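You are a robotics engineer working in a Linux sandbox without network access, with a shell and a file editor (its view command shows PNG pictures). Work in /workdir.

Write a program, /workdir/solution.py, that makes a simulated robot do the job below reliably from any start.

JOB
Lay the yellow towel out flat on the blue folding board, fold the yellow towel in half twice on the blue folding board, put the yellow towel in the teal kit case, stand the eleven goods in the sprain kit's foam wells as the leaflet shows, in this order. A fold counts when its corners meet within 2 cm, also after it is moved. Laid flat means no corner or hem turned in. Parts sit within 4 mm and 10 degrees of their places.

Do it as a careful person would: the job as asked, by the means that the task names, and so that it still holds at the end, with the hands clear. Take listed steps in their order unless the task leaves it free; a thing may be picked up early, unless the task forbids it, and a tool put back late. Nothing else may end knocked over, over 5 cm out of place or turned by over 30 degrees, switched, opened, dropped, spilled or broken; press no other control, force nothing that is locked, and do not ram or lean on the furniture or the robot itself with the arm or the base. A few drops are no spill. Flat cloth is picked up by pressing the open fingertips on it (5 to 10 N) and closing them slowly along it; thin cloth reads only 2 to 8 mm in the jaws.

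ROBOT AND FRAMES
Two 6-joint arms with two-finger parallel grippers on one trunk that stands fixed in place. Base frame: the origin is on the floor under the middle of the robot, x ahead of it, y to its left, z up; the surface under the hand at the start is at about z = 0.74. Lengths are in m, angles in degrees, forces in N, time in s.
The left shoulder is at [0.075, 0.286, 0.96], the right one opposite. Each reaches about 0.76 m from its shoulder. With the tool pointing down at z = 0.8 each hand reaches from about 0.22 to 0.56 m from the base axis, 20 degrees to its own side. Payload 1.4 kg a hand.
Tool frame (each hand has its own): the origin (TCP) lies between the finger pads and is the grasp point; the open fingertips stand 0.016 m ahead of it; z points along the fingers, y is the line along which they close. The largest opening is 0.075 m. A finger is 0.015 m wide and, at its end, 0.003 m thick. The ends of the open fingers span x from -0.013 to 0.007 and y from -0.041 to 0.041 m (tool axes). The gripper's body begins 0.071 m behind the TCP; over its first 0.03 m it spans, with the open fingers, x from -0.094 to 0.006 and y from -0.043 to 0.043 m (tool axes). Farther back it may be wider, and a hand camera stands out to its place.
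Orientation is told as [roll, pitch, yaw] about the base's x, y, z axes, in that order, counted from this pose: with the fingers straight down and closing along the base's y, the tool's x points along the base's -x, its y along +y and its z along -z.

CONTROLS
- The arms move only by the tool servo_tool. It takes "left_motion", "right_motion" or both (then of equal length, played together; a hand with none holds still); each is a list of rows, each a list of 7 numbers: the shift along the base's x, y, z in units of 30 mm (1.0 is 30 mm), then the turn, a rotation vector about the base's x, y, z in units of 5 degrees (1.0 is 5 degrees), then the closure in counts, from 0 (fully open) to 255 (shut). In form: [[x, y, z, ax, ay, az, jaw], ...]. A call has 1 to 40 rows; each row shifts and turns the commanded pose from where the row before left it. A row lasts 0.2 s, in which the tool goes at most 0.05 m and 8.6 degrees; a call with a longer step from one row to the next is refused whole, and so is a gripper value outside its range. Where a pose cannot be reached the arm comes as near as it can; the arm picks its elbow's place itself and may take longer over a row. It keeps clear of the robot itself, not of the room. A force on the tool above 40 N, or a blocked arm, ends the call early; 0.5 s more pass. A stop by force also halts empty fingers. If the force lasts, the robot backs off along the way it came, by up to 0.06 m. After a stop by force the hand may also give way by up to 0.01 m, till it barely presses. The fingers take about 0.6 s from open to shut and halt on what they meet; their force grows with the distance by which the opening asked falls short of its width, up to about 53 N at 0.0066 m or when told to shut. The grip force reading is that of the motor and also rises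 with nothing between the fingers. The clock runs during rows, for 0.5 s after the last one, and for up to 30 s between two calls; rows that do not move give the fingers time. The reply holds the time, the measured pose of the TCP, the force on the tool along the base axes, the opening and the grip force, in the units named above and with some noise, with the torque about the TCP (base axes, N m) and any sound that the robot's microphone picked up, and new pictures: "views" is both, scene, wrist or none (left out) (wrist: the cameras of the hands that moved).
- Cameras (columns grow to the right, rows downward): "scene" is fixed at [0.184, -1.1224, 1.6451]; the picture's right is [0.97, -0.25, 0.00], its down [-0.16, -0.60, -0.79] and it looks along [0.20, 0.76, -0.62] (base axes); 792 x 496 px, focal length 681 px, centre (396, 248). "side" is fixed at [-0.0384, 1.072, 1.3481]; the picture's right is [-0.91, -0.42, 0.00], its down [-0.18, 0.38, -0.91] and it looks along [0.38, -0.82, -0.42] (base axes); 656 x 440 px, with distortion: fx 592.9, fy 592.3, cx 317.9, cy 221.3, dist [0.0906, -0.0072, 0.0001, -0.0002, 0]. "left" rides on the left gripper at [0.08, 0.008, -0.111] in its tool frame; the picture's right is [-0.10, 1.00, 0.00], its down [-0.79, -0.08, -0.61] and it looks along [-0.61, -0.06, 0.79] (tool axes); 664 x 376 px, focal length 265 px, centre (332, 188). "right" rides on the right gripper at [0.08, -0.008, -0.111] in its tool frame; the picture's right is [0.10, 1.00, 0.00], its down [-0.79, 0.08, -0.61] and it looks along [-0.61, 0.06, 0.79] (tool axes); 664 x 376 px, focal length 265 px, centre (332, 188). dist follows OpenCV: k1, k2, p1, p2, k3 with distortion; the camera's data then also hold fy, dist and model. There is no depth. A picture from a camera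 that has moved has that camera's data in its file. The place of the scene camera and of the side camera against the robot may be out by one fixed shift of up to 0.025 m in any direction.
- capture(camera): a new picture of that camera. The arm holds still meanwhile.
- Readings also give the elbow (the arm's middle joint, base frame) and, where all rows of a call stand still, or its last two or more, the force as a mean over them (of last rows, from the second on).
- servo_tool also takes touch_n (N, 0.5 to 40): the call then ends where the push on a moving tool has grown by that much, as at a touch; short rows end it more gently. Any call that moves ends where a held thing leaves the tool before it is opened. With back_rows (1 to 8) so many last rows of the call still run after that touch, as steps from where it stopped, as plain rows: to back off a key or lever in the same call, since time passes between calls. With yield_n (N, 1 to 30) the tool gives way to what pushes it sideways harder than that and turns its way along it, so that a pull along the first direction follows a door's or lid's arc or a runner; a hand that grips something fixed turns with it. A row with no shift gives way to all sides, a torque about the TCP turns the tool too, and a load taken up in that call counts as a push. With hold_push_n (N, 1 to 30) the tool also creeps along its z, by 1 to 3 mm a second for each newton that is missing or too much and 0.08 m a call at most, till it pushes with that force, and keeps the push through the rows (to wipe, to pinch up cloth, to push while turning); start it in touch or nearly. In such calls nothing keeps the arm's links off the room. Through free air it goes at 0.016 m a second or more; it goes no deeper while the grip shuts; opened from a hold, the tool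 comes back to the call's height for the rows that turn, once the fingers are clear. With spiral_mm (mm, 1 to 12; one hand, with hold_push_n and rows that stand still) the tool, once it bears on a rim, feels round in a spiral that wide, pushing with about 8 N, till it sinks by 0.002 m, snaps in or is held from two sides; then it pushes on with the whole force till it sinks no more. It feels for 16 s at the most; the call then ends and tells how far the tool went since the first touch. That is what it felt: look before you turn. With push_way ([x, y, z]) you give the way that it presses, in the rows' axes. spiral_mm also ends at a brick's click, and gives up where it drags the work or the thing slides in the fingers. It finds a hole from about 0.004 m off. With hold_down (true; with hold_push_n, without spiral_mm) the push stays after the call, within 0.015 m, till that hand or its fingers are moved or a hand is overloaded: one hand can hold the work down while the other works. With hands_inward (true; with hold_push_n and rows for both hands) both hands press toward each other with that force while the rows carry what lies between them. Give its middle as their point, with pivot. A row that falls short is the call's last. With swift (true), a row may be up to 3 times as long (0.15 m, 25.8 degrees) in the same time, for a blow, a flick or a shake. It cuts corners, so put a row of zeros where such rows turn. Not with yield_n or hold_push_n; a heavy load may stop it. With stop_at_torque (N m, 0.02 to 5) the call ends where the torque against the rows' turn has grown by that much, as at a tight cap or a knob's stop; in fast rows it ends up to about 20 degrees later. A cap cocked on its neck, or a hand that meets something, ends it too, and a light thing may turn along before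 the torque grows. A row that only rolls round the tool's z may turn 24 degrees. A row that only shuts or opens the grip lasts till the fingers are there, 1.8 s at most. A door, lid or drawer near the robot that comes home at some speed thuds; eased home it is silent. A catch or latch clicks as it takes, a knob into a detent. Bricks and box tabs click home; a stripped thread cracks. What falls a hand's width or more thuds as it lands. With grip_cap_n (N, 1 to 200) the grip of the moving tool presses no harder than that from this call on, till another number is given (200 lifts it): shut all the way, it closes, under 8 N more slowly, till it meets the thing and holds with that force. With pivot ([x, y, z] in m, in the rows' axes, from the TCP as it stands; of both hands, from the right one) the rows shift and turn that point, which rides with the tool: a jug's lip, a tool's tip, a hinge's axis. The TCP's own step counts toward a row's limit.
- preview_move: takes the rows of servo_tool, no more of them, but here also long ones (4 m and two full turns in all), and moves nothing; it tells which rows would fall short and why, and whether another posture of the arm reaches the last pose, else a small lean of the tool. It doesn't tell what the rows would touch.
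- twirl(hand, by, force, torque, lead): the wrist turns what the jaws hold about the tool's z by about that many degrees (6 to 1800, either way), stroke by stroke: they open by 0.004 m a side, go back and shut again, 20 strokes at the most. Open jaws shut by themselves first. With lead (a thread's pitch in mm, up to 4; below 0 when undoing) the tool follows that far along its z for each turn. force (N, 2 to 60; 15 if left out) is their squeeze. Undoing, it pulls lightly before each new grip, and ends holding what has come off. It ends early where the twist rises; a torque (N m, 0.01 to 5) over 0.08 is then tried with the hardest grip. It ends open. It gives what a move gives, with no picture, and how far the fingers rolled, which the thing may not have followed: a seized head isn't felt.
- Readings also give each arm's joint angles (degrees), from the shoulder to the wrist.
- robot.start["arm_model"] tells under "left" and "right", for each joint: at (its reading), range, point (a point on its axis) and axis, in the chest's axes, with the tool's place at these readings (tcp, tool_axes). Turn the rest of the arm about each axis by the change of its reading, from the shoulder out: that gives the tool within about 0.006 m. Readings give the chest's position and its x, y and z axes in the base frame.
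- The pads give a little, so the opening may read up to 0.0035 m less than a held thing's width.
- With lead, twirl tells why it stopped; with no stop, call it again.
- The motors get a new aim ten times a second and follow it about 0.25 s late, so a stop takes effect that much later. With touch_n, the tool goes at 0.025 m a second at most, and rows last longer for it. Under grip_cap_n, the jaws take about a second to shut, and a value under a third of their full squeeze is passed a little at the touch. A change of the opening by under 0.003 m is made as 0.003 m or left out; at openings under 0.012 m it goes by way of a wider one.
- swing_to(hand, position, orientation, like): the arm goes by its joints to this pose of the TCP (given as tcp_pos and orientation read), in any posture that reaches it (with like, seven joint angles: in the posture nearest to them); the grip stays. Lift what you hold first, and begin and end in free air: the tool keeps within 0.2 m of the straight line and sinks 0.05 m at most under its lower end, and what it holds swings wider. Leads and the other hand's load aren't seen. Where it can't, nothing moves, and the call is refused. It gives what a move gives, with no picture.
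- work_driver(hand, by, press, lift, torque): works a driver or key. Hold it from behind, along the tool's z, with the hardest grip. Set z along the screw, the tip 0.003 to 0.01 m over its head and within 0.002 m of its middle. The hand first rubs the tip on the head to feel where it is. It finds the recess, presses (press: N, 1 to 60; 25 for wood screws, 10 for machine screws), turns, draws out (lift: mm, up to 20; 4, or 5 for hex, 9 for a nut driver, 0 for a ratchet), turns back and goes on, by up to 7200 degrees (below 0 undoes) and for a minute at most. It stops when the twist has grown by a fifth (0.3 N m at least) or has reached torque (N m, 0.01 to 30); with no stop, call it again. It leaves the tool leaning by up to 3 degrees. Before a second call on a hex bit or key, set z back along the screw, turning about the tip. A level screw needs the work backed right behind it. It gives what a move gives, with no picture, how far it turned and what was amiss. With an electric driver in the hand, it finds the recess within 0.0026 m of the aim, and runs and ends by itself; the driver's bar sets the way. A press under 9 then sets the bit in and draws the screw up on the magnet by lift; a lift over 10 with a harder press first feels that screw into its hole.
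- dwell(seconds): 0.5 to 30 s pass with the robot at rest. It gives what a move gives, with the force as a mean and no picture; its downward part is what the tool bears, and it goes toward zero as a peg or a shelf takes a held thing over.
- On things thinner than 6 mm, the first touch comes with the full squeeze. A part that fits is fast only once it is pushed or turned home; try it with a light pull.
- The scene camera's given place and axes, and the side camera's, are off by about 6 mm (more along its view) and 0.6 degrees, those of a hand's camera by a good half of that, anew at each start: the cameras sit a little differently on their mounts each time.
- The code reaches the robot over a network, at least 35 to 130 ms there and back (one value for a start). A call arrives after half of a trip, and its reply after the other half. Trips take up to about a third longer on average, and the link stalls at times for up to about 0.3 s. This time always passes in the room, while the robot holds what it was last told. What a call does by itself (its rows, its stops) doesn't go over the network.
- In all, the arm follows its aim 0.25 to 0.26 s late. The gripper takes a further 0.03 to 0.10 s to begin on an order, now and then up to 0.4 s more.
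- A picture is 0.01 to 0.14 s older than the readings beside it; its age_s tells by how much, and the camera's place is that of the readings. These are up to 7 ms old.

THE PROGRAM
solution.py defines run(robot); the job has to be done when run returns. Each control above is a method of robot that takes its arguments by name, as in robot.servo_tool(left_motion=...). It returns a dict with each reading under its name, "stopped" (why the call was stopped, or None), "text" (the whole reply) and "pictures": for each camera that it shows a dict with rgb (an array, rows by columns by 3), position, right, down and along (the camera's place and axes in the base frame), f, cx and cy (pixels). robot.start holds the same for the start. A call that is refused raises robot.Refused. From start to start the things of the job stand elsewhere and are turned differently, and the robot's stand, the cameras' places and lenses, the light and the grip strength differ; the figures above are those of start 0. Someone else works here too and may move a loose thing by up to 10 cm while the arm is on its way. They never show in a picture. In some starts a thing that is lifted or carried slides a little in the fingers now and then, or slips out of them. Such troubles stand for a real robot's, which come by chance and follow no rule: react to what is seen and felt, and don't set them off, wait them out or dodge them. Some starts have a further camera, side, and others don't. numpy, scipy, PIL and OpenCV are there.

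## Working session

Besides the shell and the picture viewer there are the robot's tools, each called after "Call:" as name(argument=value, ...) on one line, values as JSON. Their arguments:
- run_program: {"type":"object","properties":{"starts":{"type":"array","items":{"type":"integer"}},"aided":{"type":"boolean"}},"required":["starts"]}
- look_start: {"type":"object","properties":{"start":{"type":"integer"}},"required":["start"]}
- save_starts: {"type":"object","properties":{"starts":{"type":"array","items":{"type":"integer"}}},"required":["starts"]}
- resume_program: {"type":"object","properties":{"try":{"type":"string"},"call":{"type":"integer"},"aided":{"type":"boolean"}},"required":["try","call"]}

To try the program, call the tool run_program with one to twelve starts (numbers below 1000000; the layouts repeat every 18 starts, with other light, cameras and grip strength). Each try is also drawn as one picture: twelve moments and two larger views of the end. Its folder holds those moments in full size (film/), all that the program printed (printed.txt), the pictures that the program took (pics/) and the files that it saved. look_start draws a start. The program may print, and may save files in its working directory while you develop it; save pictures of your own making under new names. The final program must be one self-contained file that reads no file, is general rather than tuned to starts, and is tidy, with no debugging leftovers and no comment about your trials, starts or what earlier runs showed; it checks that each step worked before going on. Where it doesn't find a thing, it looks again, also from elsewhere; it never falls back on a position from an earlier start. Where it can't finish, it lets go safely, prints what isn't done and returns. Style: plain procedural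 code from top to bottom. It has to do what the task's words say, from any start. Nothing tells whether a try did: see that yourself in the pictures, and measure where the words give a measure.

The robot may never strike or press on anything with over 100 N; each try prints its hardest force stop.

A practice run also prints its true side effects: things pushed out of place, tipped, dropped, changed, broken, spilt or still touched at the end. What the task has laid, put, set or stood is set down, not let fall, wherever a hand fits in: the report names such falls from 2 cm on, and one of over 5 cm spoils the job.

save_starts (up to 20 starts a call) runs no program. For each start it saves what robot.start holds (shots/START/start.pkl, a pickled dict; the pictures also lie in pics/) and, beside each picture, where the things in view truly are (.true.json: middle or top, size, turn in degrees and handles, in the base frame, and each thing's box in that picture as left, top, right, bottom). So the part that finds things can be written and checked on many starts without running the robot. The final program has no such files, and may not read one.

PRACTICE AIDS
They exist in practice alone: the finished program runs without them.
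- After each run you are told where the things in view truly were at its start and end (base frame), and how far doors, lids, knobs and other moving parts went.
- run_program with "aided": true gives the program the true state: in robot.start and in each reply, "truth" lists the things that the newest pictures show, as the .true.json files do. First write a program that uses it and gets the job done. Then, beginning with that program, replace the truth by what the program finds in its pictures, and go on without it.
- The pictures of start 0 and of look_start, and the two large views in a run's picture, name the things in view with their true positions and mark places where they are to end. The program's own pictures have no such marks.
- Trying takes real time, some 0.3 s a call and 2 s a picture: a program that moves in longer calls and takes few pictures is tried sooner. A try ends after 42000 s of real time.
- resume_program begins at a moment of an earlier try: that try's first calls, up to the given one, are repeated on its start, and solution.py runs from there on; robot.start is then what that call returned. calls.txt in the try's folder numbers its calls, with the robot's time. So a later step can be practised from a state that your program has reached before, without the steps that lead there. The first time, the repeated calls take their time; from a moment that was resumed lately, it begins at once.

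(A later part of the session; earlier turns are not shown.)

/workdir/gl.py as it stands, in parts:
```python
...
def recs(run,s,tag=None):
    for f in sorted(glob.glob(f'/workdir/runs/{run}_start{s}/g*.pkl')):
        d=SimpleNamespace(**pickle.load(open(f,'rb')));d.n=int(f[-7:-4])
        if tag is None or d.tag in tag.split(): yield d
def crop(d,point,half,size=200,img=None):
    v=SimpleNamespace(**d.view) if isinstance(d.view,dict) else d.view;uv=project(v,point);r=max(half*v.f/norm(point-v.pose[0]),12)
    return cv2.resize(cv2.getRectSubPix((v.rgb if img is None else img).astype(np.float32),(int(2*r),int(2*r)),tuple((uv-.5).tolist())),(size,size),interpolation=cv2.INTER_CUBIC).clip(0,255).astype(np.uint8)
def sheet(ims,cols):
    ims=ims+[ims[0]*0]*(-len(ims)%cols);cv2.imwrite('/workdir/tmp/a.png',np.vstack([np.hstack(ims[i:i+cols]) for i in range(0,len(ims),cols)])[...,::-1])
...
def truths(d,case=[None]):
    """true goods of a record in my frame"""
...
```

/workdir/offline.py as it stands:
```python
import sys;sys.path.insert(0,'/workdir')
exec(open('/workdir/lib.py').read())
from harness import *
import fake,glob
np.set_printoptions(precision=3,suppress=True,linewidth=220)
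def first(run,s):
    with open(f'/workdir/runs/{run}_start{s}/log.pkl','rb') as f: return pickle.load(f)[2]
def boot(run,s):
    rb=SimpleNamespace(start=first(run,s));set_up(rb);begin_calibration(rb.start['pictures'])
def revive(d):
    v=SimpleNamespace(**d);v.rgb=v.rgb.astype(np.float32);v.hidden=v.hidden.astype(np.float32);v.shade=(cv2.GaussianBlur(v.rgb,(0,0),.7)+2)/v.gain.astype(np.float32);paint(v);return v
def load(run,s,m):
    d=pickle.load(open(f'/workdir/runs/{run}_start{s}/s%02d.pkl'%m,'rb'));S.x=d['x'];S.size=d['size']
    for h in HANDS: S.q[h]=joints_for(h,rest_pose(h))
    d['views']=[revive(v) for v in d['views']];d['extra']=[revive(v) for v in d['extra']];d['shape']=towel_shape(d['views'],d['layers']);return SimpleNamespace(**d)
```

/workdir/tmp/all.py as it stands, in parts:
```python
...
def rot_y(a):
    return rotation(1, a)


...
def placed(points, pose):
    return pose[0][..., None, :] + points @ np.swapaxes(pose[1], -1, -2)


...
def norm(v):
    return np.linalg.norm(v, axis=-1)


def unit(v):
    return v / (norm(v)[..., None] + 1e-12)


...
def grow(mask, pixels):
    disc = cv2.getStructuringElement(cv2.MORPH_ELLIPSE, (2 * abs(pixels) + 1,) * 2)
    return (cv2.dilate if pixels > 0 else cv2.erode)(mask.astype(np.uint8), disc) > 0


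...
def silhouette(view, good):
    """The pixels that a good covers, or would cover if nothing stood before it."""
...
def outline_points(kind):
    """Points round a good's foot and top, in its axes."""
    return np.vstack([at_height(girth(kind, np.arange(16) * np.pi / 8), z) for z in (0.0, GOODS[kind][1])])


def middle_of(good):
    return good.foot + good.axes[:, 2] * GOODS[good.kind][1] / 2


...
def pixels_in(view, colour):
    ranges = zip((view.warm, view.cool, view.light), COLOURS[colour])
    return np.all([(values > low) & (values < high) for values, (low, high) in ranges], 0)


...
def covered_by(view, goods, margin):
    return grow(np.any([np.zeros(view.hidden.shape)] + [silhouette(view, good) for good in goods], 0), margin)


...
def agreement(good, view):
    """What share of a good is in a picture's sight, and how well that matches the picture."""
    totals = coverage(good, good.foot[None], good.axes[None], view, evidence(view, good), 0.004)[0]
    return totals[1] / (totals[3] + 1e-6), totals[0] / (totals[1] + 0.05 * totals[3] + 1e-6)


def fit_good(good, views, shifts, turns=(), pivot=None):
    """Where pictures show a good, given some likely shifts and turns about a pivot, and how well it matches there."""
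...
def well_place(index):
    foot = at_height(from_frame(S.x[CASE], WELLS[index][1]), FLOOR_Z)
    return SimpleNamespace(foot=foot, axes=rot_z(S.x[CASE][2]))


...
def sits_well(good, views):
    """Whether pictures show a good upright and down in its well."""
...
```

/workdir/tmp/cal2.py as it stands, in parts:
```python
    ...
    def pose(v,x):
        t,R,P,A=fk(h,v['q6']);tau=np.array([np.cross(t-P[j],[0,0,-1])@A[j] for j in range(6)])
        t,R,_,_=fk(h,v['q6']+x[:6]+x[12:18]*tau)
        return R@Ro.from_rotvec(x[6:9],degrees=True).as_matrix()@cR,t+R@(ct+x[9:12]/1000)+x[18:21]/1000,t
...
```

```bash
cd /workdir; cat > tmp/sw1.py <<'E'
exec(open('/workdir/gl.py').read())
def spill(good,view,seen):
    body=silhouette(view,seen);others=covered_by(view,[g for g in S.goods if g is not good],3)
    own=grow(grow(pixels_in(view,MAIN_COLOUR[good.kind])&~view.yellow&~others&(view.hidden==0),-1),1)
    patches=ndimage.label(own)[0];own&=np.isin(patches,patches[body])
    px=view.f/norm(middle_of(good)-view.pose[0])
    return (own&~grow(body,2+int(.002*px))).sum()/max(body.sum(),1)
out=[]
run=sys.argv[1]
for f in sorted(glob.glob(f'runs/{run}_start*')):
    s=f.split('start')[1]
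    if not s.isdigit(): continue
    R=list(recs(run,s))
    if not R: continue
    boot(run,s);prev=set()
    for d in R:
        T=truths(d);new=d.filled-prev;prev=set(d.filled)
        if d.tag not in('stand_goods','look_from_above') or not d.filled: continue
        S.x,S.goods=d.x,d.goods;v=revive(d.view)
        for g in S.goods:
            if g.well is None or not(g.well in new or (len(d.filled)==11 and d.tag=='look_from_above')): continue
            t=min([t for t in T if t.kind==g.kind],key=lambda t:norm(t.centre-middle_of(g)),default=None)
            seen=fit_good(g,[v],np.eye(3)*.002,np.eye(3)[:2]*.1,g.foot+.01*UP)
            out.append((run,s,d.n,d.tag,g.kind,g.well,sits_well(g,[v]),seen.shown,seen.match,spill(g,v,seen),spill(g,v,g),None if t is None else (t.centre-middle_of(g),t.tilt)))
    print(s,len(out),flush=True)
pickle.dump(out,open(f'tmp/sw_{run}.pkl','wb'))
E
(time python3 tmp/sw1.py 028 | tail -1) & (python3 tmp/sw1.py 026 | tail -1; python3 tmp/sw1.py 023 | tail -1); wait
```

```text
76 396
31 392
33 439
real	2m7.372s
user	2m3.934s
sys	0m0.518s
```

```bash
cd /workdir; cat > tmp/sw2.py <<'E'
import pickle,numpy as np
R=sum((pickle.load(open(f'tmp/sw_{r}.pkl','rb')) for r in('023','026','028')),[])
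bad=lambda r:r[-1] is not None and (np.linalg.norm(r[-1][0])>.006 or r[-1][1]>5)
for r in R:
    if bad(r): print('BAD',r[:7],'shown %.2f match %.2f spill %.2f %.2f'%r[7:11],(r[-1][0]*1000).round(),r[-1][1])
for tag in('stand_goods','look_from_above'):
  for k in('bandage','jar','can','roll','box','vial'):
    A=np.array([r[6:11] for r in R if r[3]==tag and r[4]==k and not bad(r)],float)
    print(tag,k,len(A),'pass %.2f'%A[:,0].mean(),'match',np.percentile(A[:,2],[1,5,50]).round(2),'spill',np.percentile(A[:,3],[50,90,97,100]).round(2),'nom',np.percentile(A[:,4],[50,90,97,100]).round(2))
E
python3 tmp/sw2.py
```

```text
BAD ('023', '19', 38, 'stand_goods', 'roll', 4, np.True_) shown 0.98 match 0.82 spill 0.00 0.00 [-0. -2.  3.] 7
BAD ('023', '24', 35, 'stand_goods', 'box', 6, np.False_) shown 1.00 match 0.92 spill 0.00 0.05 [-13.   0.   5.] 57
BAD ('023', '24', 70, 'stand_goods', 'box', 6, np.False_) shown 1.00 match 0.84 spill 0.00 0.00 [6. 1. 2.] 111
BAD ('023', '24', 90, 'look_from_above', 'box', 6, np.False_) shown 1.00 match 0.72 spill 0.00 0.04 [6. 1. 2.] 111
BAD ('023', '24', 91, 'look_from_above', 'box', 6, np.False_) shown 1.00 match 0.74 spill 0.00 0.02 [6. 1. 2.] 111
BAD ('023', '24', 92, 'look_from_above', 'box', 6, np.False_) shown 1.00 match 0.77 spill 0.00 0.00 [6. 1. 2.] 111
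BAD ('023', '24', 93, 'look_from_above', 'box', 6, np.False_) shown 1.00 match 0.77 spill 0.00 0.00 [6. 1. 2.] 111
BAD ('023', '24', 97, 'stand_goods', 'box', 6, np.False_) shown 1.00 match 0.80 spill 0.00 0.00 [ 9. -0.  3.] 114
BAD ('023', '24', 98, 'look_from_above', 'box', 6, np.False_) shown 1.00 match 0.86 spill 0.00 0.02 [ 9. -0.  3.] 114
BAD ('023', '24', 99, 'look_from_above', 'box', 6, np.False_) shown 1.00 match 0.87 spill 0.00 0.03 [ 9. -0.  3.] 114
BAD ('023', '24', 100, 'look_from_above', 'box', 6, np.False_) shown 1.00 match 0.85 spill 0.00 0.00 [ 9. -0.  3.] 114
BAD ('023', '24', 104, 'stand_goods', 'box', 6, np.True_) shown 1.00 match 0.86 spill 0.00 0.00 [ 3. -0.  1.] 110
BAD ('023', '24', 105, 'look_from_above', 'box', 6, np.True_) shown 1.00 match 0.73 spill 0.01 0.04 [ 3. -0.  1.] 110
BAD ('023', '27', 34, 'stand_goods', 'vial', 7, np.True_) shown 0.98 match 0.80 spill 0.00 0.00 [-2. -0.  1.] 6
BAD ('023', '29', 76, 'look_from_above', 'vial', 7, np.False_) shown 0.90 match 0.73 spill 0.00 0.01 [5. 1. 1.] 14
BAD ('023', '29', 77, 'look_from_above', 'vial', 7, np.False_) shown 0.00 match 0.00 spill 0.00 0.00 [5. 1. 1.] 14
BAD ('023', '29', 78, 'look_from_above', 'vial', 7, np.False_) shown 1.00 match 0.65 spill 0.00 0.02 [5. 1. 1.] 14
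BAD ('023', '29', 79, 'look_from_above', 'vial', 7, np.False_) shown 1.00 match 0.64 spill 0.00 0.04 [5. 1. 1.] 14
BAD ('023', '29', 80, 'look_from_above', 'vial', 7, np.False_) shown 1.00 match 0.66 spill 0.00 0.02 [5. 1. 1.] 14
BAD ('023', '29', 81, 'look_from_above', 'vial', 7, np.False_) shown 1.00 match 0.71 spill 0.00 0.01 [5. 1. 1.] 14
BAD ('026', '28', 25, 'stand_goods', 'jar', 2, np.False_) shown 1.00 match 0.88 spill 0.00 0.09 [-5. -7.  7.] 52
BAD ('028', '74', 49, 'stand_goods', 'box', 6, np.True_) shown 1.00 match 0.91 spill 0.02 0.01 [-12.  -0.   4.] 59
BAD ('028', '74', 53, 'stand_goods', 'vial', 7, np.False_) shown 0.93 match 0.79 spill 0.00 0.00 [-2. -1.  1.] 7
BAD ('028', '74', 67, 'look_from_above', 'box', 6, np.False_) shown 1.00 match 0.72 spill 0.15 0.20 [-12.  -0.   4.] 59
BAD ('028', '74', 68, 'look_from_above', 'box', 6, np.False_) shown 0.95 match 0.72 spill 0.12 0.20 [-12.  -0.   4.] 59
stand_goods bandage 70 pass 1.00 match [0.74 0.76 0.82] spill [0. 0. 0. 0.] nom [0. 0. 0. 0.]
stand_goods jar 35 pass 1.00 match [0.71 0.72 0.78] spill [0. 0. 0. 0.] nom [0. 0. 0. 0.]
stand_goods can 35 pass 1.00 match [0.65 0.72 0.77] spill [0. 0. 0. 0.] nom [0. 0. 0. 0.]
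stand_goods roll 69 pass 1.00 match [0.55 0.63 0.78] spill [0. 0. 0. 0.] nom [0. 0. 0. 0.]
stand_goods box 31 pass 1.00 match [0.9 0.9 0.9] spill [0. 0. 0. 0.] nom [0. 0. 0. 0.]
stand_goods vial 131 pass 0.99 match [0.7  0.73 0.79] spill [0. 0. 0. 0.] nom [0.   0.   0.   0.31]
look_from_above bandage 154 pass 0.93 match [0.06 0.63 0.73] spill [0. 0. 0. 0.] nom [0. 0. 0. 0.]
look_from_above jar 77 pass 0.81 match [-0.    0.    0.81] spill [0. 0. 0. 0.] nom [0.   0.   0.01 0.02]
look_from_above can 77 pass 0.94 match [0.   0.35 0.72] spill [0. 0. 0. 0.] nom [0. 0. 0. 0.]
look_from_above roll 154 pass 0.72 match [0.   0.4  0.64] spill [0. 0. 0. 0.] nom [0. 0. 0. 0.]
look_from_above box 67 pass 0.94 match [0.33 0.75 0.84] spill [0. 0. 0. 0.] nom [0.   0.   0.   0.03]
look_from_above vial 302 pass 0.88 match [0.   0.   0.66] spill [0. 0. 0. 0.] nom [0.   0.   0.01 0.03]
```

```bash
cd /workdir; cat > tmp/sw3.py <<'E'
exec(open('/workdir/gl.py').read())
ims=[]
for run,s,ns in(('023',24,(35,70,90,91,92,93,97,98,99,100,104,105)),('028',74,(49,67,68))):
    boot(run,s)
    for d in recs(run,s):
        if d.n in ns:
            S.x,S.goods=d.x,d.goods;v=revive(d.view);g=SimpleNamespace(kind='box',**vars(well_place(6)))
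            im=v.rgb.copy();b=silhouette(v,g);im[b&~grow(b,-1)]=(255,255,0)
            c=crop(d,middle_of(g),.07,300,im);cv2.putText(c,f'{run}.{s} g{d.n}',(3,15),0,.5,(255,255,255));ims.append(c)
sheet(ims,5)
E
python3 tmp/sw3.py
```

```text
(no output)
```

View /workdir/tmp/a.png

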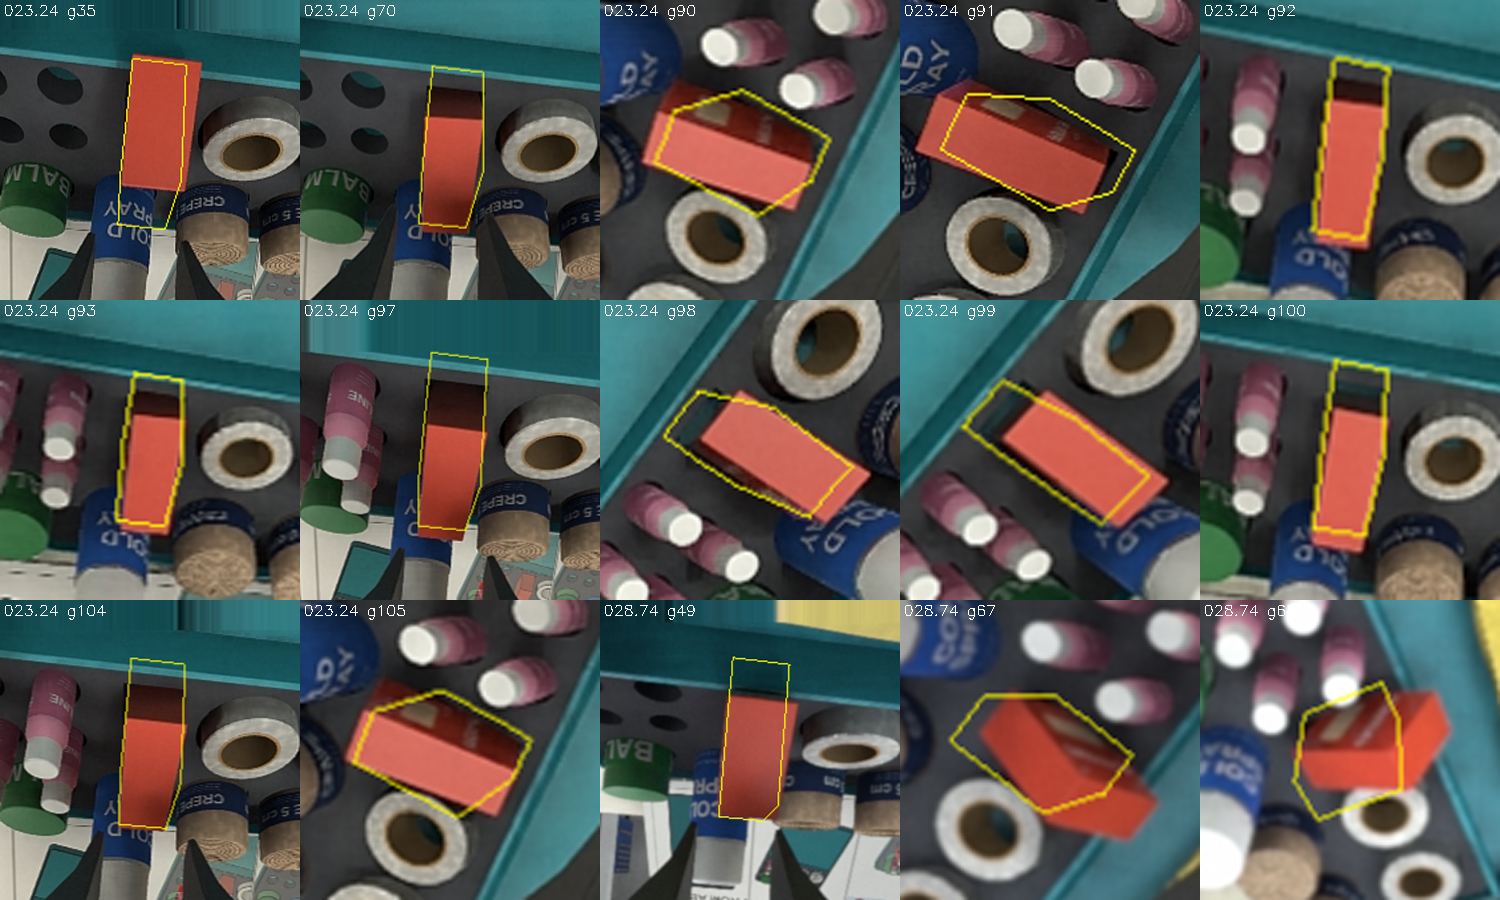

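```bash
cd /workdir; cat > tmp/ins3.py <<'E'
exec(open('/workdir/gl.py').read())
D=[SimpleNamespace(**d) for d in pickle.load(open('tmp/ins.pkl','rb'))]
def goodpose(tool,hold):
    ax=tool[1]@hold[1].T;return tool[0]-ax@hold[0],ax
for k in GOODS:
    A=[]
    for d in D:
        if d.kind!=k or len(d.calls)<2: continue
        f0,a0=goodpose(d.toolB,d.hold0);f1,a1=goodpose(d.toolB,d.hold1);h=GOODS[k][1]
        rim=placed(outline_points(k),(f1,a1))[:16,2].max()
        A.append((d.tb[0][2]-h/2-FLOOR_Z,f0[2]-FLOOR_Z,f1[2]-FLOOR_Z,rim-FLOOR_Z,d.tb[1]/1000,np.arccos(a1[2,2])/DEG/1000,int(d.run)/1000,int(d.s)/1000,d.n/1000))
    A=np.array(A)*1000;ok=A[:,0]<5.5
    print(k,'in: before',np.percentile(A[ok,1],[0,50,90,97,100]).round(1),'rim',np.percentile(A[ok,3],[50,90,100]).round(1))
    if (~ok).any(): print('    out: before',np.percentile(A[~ok,1],[0,3,10,50]).round(1),'rim',np.percentile(A[~ok,3],[0,3,10,50]).round(1))
    for a in A[(~ok&(A[:,3]<9.5))|(ok&((A[:,3]>9.5)|(A[:,1]>6.5)))]: print('       ',a.round(1))
E
python3 tmp/ins3.py
```

```text
bandage in: before [-0.9  2.2  4.1  5.3  6.3] rim [1.5 3.5 5. ]
    out: before [ 6.3  6.9  8.  12.6] rim [ 3.9  5.   6.7 12.3]
        [ 7.   7.7  6.3  6.6  1.   0.9 26.  17.  13. ]
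        [ 9.   8.6  6.6  7.   1.   0.9 28.  71.   6. ]
        [ 8.   9.8  6.7  7.1  2.   1.2 28.  74.  12. ]
        [ 6.   6.3  3.6  3.9  1.   0.8 28.  74.  16. ]
jar in: before [-1.1  1.   3.8  4.1  5.3] rim [1.9 4.3 6.1]
    out: before [1.8 2.3 3.4 9.8] rim [ 7.7  8.   8.8 13.1]
        [ 7.5  1.8  7.1  7.7 65.   1.8 26.  28.  30. ]
can in: before [-1.5  0.7  3.7  4.6  5.7] rim [1.2 2.2 4.8]
roll in: before [0.5 2.7 4.4 5.6 5.8] rim [2.8 4.5 5.9]
    out: before [ 4.9  9.7 12.4 14.5] rim [ 5.2  9.7 12.8 14.9]
        [ 5.5  4.9  5.7  5.9  1.   0.6 26.  27.  27. ]
        [ 9.5  9.5  9.   9.5 12.   1.3 28.  75.  30. ]
        [ 5.5  5.2  5.2  5.2  2.   0.1 28.  75.  36. ]
box in: before [-6.8  2.3  3.7  4.   4.9] rim [2.1 3.3 6. ]
    out: before [ 9.4 10.5 11.5 13.6] rim [ 9.1 10.8 11.2 13.5]
        [10.5  9.4  8.7  9.1 12.   1.2 28.  74.  47. ]
vial in: before [-1.7  1.2  3.3  4.2 12.7] rim [ 1.1  3.  10.8]
    out: before [ 4.4  5.2  7.2 12.3] rim [ 4.9  5.1  6.  12.6]
        [ 4.  12.7 10.6 10.8 29.   1.5 23.  29.  57. ]
        [ 6.   4.4  5.2  5.4  2.   1.1 26.  24.  46. ]
        [ 6.   6.7  4.8  4.9  5.   0.9 28.  69.  38. ]
```

```bash
cd /workdir; cat > tmp/sw4.py <<'E'
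exec(open('/workdir/gl.py').read())
import copy
def wide(good,views):
    home=dict(vars(good));out=[]
    for tip in np.array([0,-55,55,105,-105])*DEG:
        axes=home['axes']@rot_y(tip);mid=home['foot']+.0315*UP
        good.foot,good.axes=mid-axes[:,2]*.0275,axes
        seen=fit_good(good,views,np.eye(3)*.005,np.eye(3)*[.08,.25,.05]@home['axes'].T)
        out.append(seen);vars(good).update(home)
    return out
for run in sys.argv[1:]:
  for f in sorted(glob.glob(f'runs/{run}_start*')):
    s=f.split('start')[1]
    if not s.isdigit(): continue
    R=[d for d in recs(run,s)]
    if not R: continue
    boot(run,s);cnt=0
    for d in R:
        T=truths(d)
        if d.tag!='look_from_above' or 6 not in d.filled: continue
        g=[g for g in d.goods if g.well==6]
        if not g: continue
        g=g[0];S.x,S.goods=d.x,d.goods;v=revive(d.view)
        t=[t for t in T if t.kind=='box']
        if agreement(g,v)[0]<.5: continue
        cnt+=1
        if cnt>2 and not(t and t[0].tilt>5): continue
        sight=unit(middle_of(g)-v.pose[0])@g.axes
        own=fit_good(g,[v],np.eye(3)*.002,np.eye(3)[:2]*.1,g.foot+.01*UP);W=wide(g,[v]);b=max(W,key=lambda w:w.explained)
        print(run,s,d.n,'TRUE',t and t[0].tilt,'sight',sight.round(2),'own %.0f %.2f'%(own.explained,own.match),'ratio',np.array([w.explained/own.explained for w in W]).round(2),'best tilt %.0f m%.2f'%(np.arccos(b.axes[2,2])/DEG,b.match),t and ((middle_of(b)-t[0].centre)*1000).round(),flush=True)
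E
(python3 tmp/sw4.py 028 > tmp/o1.txt &  python3 tmp/sw4.py 023 > tmp/o2.txt; wait); cat tmp/o1.txt tmp/o2.txt
```

```text
028 65 47 TRUE 0 sight [-0.08  0.42 -0.91] own 1117 0.83 ratio [1.   0.99 1.   0.66 0.64] best tilt 5 m0.83 [-0.  0.  4.]
028 66 59 TRUE 0 sight [ 0.45  0.04 -0.89] own 941 0.87 ratio [1.   0.99 0.98 0.99 0.99] best tilt 1 m0.86 [-2.  1.  5.]
028 68 54 TRUE 0 sight [ 0.44  0.4  -0.8 ] own 1178 0.79 ratio [1.   0.81 0.84 0.77 0.84] best tilt 3 m0.78 [-3. -4.  2.]
028 68 55 TRUE 0 sight [ 0.42 -0.14 -0.9 ] own 491 0.70 ratio [1.01 1.01 0.96 1.   1.02] best tilt 90 m0.72 [ 6. -2.  7.]
028 69 58 TRUE 0 sight [ 0.01  0.54 -0.84] own 1149 0.84 ratio [1.   1.   1.   0.66 0.64] best tilt 9 m0.84 [2. 1. 3.]
028 70 57 TRUE 0 sight [ 0.46  0.01 -0.89] own 950 0.87 ratio [1.   0.99 0.99 0.99 0.99] best tilt 1 m0.85 [-2.  1.  5.]
028 70 58 TRUE 0 sight [ 0.46  0.14 -0.88] own 1219 0.83 ratio [1.   0.97 0.96 0.98 0.96] best tilt 3 m0.83 [-1.  1.  2.]
028 71 112 TRUE 0 sight [ 0.28  0.29 -0.91] own 1191 0.82 ratio [1.   0.88 0.79 0.74 0.77] best tilt 2 m0.82 [-1.  1.  5.]
028 72 53 TRUE 0 sight [ 0.57 -0.1  -0.81] own 959 0.82 ratio [1.   1.01 1.   0.99 0.99] best tilt 60 m0.83 [2. 1. 6.]
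028 72 54 TRUE 0 sight [ 0.51  0.05 -0.86] own 1322 0.88 ratio [1.   0.99 0.99 0.99 0.99] best tilt 1 m0.86 [-2.  1.  3.]
028 73 51 TRUE 0 sight [ 0.45 -0.05 -0.89] own 966 0.84 ratio [1.   1.   0.99 0.98 0.98] best tilt 49 m0.85 [2. 0. 8.]
028 74 54 TRUE 59 sight [ 0.29  0.42 -0.86] own 820 0.72 ratio [1.29 1.47 1.3  1.46 1.46] best tilt 60 m0.79 [ 1.  1. -1.]
028 74 67 TRUE 59 sight [ 0.27  0.33 -0.91] own 1061 0.72 ratio [1.3  1.42 1.32 1.42 1.3 ] best tilt 60 m0.80 [ 1.  1. -1.]
028 74 68 TRUE 59 sight [ 0.25  0.49 -0.83] own 857 0.72 ratio [1.24 1.48 1.28 1.48 1.48] best tilt 60 m0.76 [ 1. -1. -0.]
028 75 63 TRUE 0 sight [-0.09  0.54 -0.84] own 1150 0.83 ratio [1.   0.66 1.   0.67 0.66] best tilt 8 m0.84 [ 1. -0.  2.]
028 75 64 TRUE 0 sight [ 0.13  0.27 -0.95] own 849 0.80 ratio [1.   1.01 1.   1.   1.01] best tilt 89 m0.79 [-6.  1.  7.]
028 76 63 TRUE 0 sight [-0.    0.42 -0.91] own 1143 0.85 ratio [1.   0.68 1.   0.64 0.65] best tilt 5 m0.84 [1. 1. 5.]
028 76 64 TRUE 0 sight [-0.15 -0.03 -0.99] own 1163 0.86 ratio [1.   0.64 1.   0.68 0.68] best tilt 4 m0.85 [0. 2. 7.]
023 18 62 TRUE 0 sight [ 0.58 -0.11 -0.81] own 1428 0.84 ratio [1.   1.   0.97 0.99 0.97] best tilt 1 m0.84 [-1. -1.  2.]
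023 18 63 TRUE 0 sight [ 0.51  0.04 -0.86] own 1256 0.86 ratio [1.   0.99 0.98 0.99 0.98] best tilt 1 m0.86 [-1. -0.  2.]
023 19 67 TRUE 0 sight [ 0.46 -0.05 -0.89] own 963 0.86 ratio [1.   1.   0.99 0.98 0.98] best tilt 50 m0.84 [2. 0. 7.]
023 21 63 TRUE 0 sight [-0.09  0.54 -0.84] own 1172 0.82 ratio [1.   0.65 1.   0.66 0.65] best tilt 6 m0.82 [2. 1. 1.]
023 23 63 TRUE 0 sight [-0.12  0.42 -0.9 ] own 1131 0.83 ratio [1.   0.65 1.   0.65 0.63] best tilt 3 m0.82 [-1.  1.  2.]
023 24 36 TRUE 57 sight [ 0.51  0.15 -0.85] own 1199 0.83 ratio [1.28 1.3  1.22 1.3  1.22] best tilt 59 m0.84 [ 4.  3. -8.]
023 24 37 TRUE 57 sight [ 0.57  0.05 -0.82] own 839 0.86 ratio [1.17 1.19 1.16 1.19 1.17] best tilt 122 m0.86 [ 3.  1. -4.]
023 24 38 TRUE 57 sight [ 0.59  0.06 -0.8 ] own 701 0.85 ratio [1.21 1.22 1.2  1.23 1.21] best tilt 121 m0.86 [ 2.  1. -3.]
023 24 71 TRUE 111 sight [ 0.51  0.15 -0.85] own 1309 0.79 ratio [1.05 1.06 1.06 1.05 1.06] best tilt 52 m0.89 [-4.  0. 14.]
023 24 90 TRUE 111 sight [ 0.26  0.38 -0.89] own 1165 0.72 ratio [1.01 1.03 1.14 1.14 1.15] best tilt 110 m0.74 [-1. -1.  1.]
023 24 91 TRUE 111 sight [ 0.36  0.28 -0.89] own 2212 0.74 ratio [1.03 1.01 1.12 1.12 1.12] best tilt 109 m0.79 [1. 2. 1.]
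023 24 92 TRUE 111 sight [ 0.58  0.05 -0.81] own 760 0.77 ratio [1.01 1.04 1.01 1.04 1.02] best tilt 63 m0.83 [-3. -0.  8.]
023 24 93 TRUE 111 sight [ 0.66  0.09 -0.74] own 845 0.77 ratio [1.04 1.03 1.04 1.03 1.04] best tilt 106 m0.79 [-3.  1.  2.]
023 24 98 TRUE 114 sight [ 0.51  0.13 -0.85] own 1319 0.86 ratio [1.02 1.03 1.03 1.03 1.03] best tilt 53 m0.90 [-4.  2. 13.]
023 24 99 TRUE 114 sight [ 0.57  0.04 -0.82] own 924 0.87 ratio [1.02 1.02 1.01 1.03 1.01] best tilt 124 m0.86 [-3.  4. 12.]
023 24 100 TRUE 114 sight [ 0.6   0.06 -0.8 ] own 697 0.85 ratio [1.02 1.01 1.01 1.02 1.01] best tilt 121 m0.84 [-2.  1. 12.]
023 24 105 TRUE 110 sight [ 0.27  0.38 -0.89] own 1179 0.73 ratio [1.02 1.05 1.16 1.16 1.17] best tilt 108 m0.76 [-0. -0.  2.]
023 26 63 TRUE 0 sight [ 0.02  0.42 -0.91] own 1150 0.85 ratio [1.01 1.   1.   0.67 0.66] best tilt 6 m0.84 [-1.  0.  5.]
023 26 64 TRUE 0 sight [-0.06 -0.13 -0.99] own 1095 0.86 ratio [1.   1.   1.   0.67 0.7 ] best tilt 4 m0.85 [-0. -0.  5.]
023 27 51 TRUE 0 sight [ 0.45  0.   -0.89] own 943 0.88 ratio [1.01 1.01 0.99 1.   0.99] best tilt 3 m0.85 [-3.  0.  6.]
023 28 73 TRUE 0 sight [ 0.22  0.43 -0.87] own 1330 0.83 ratio [1.   1.   0.76 0.74 0.75] best tilt 4 m0.83 [-0.  3.  1.]
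023 29 76 TRUE 0 sight [ 0.46 -0.07 -0.89] own 941 0.84 ratio [1.   1.   0.98 0.98 0.97] best tilt 47 m0.84 [ 3. -1.  7.]
023 29 78 TRUE 0 sight [ 0.05 -0.16 -0.99] own 964 0.85 ratio [1.01 1.   1.01 0.74 0.73] best tilt 4 m0.84 [-2. -2.  4.]
023 30 60 TRUE 0 sight [ 0.45  0.04 -0.89] own 951 0.87 ratio [1.   0.99 0.98 0.99 0.99] best tilt 1 m0.85 [-2.  0.  6.]
023 33 55 TRUE 0 sight [ 0.44  0.06 -0.89] own 986 0.86 ratio [1.   0.99 0.98 1.   0.99] best tilt 2 m0.84 [-1.  0.  5.]
023 33 56 TRUE 0 sight [ 0.45  0.19 -0.87] own 1311 0.83 ratio [1.   0.96 0.94 0.96 0.94] best tilt 3 m0.81 [-4.  0.  5.]
```

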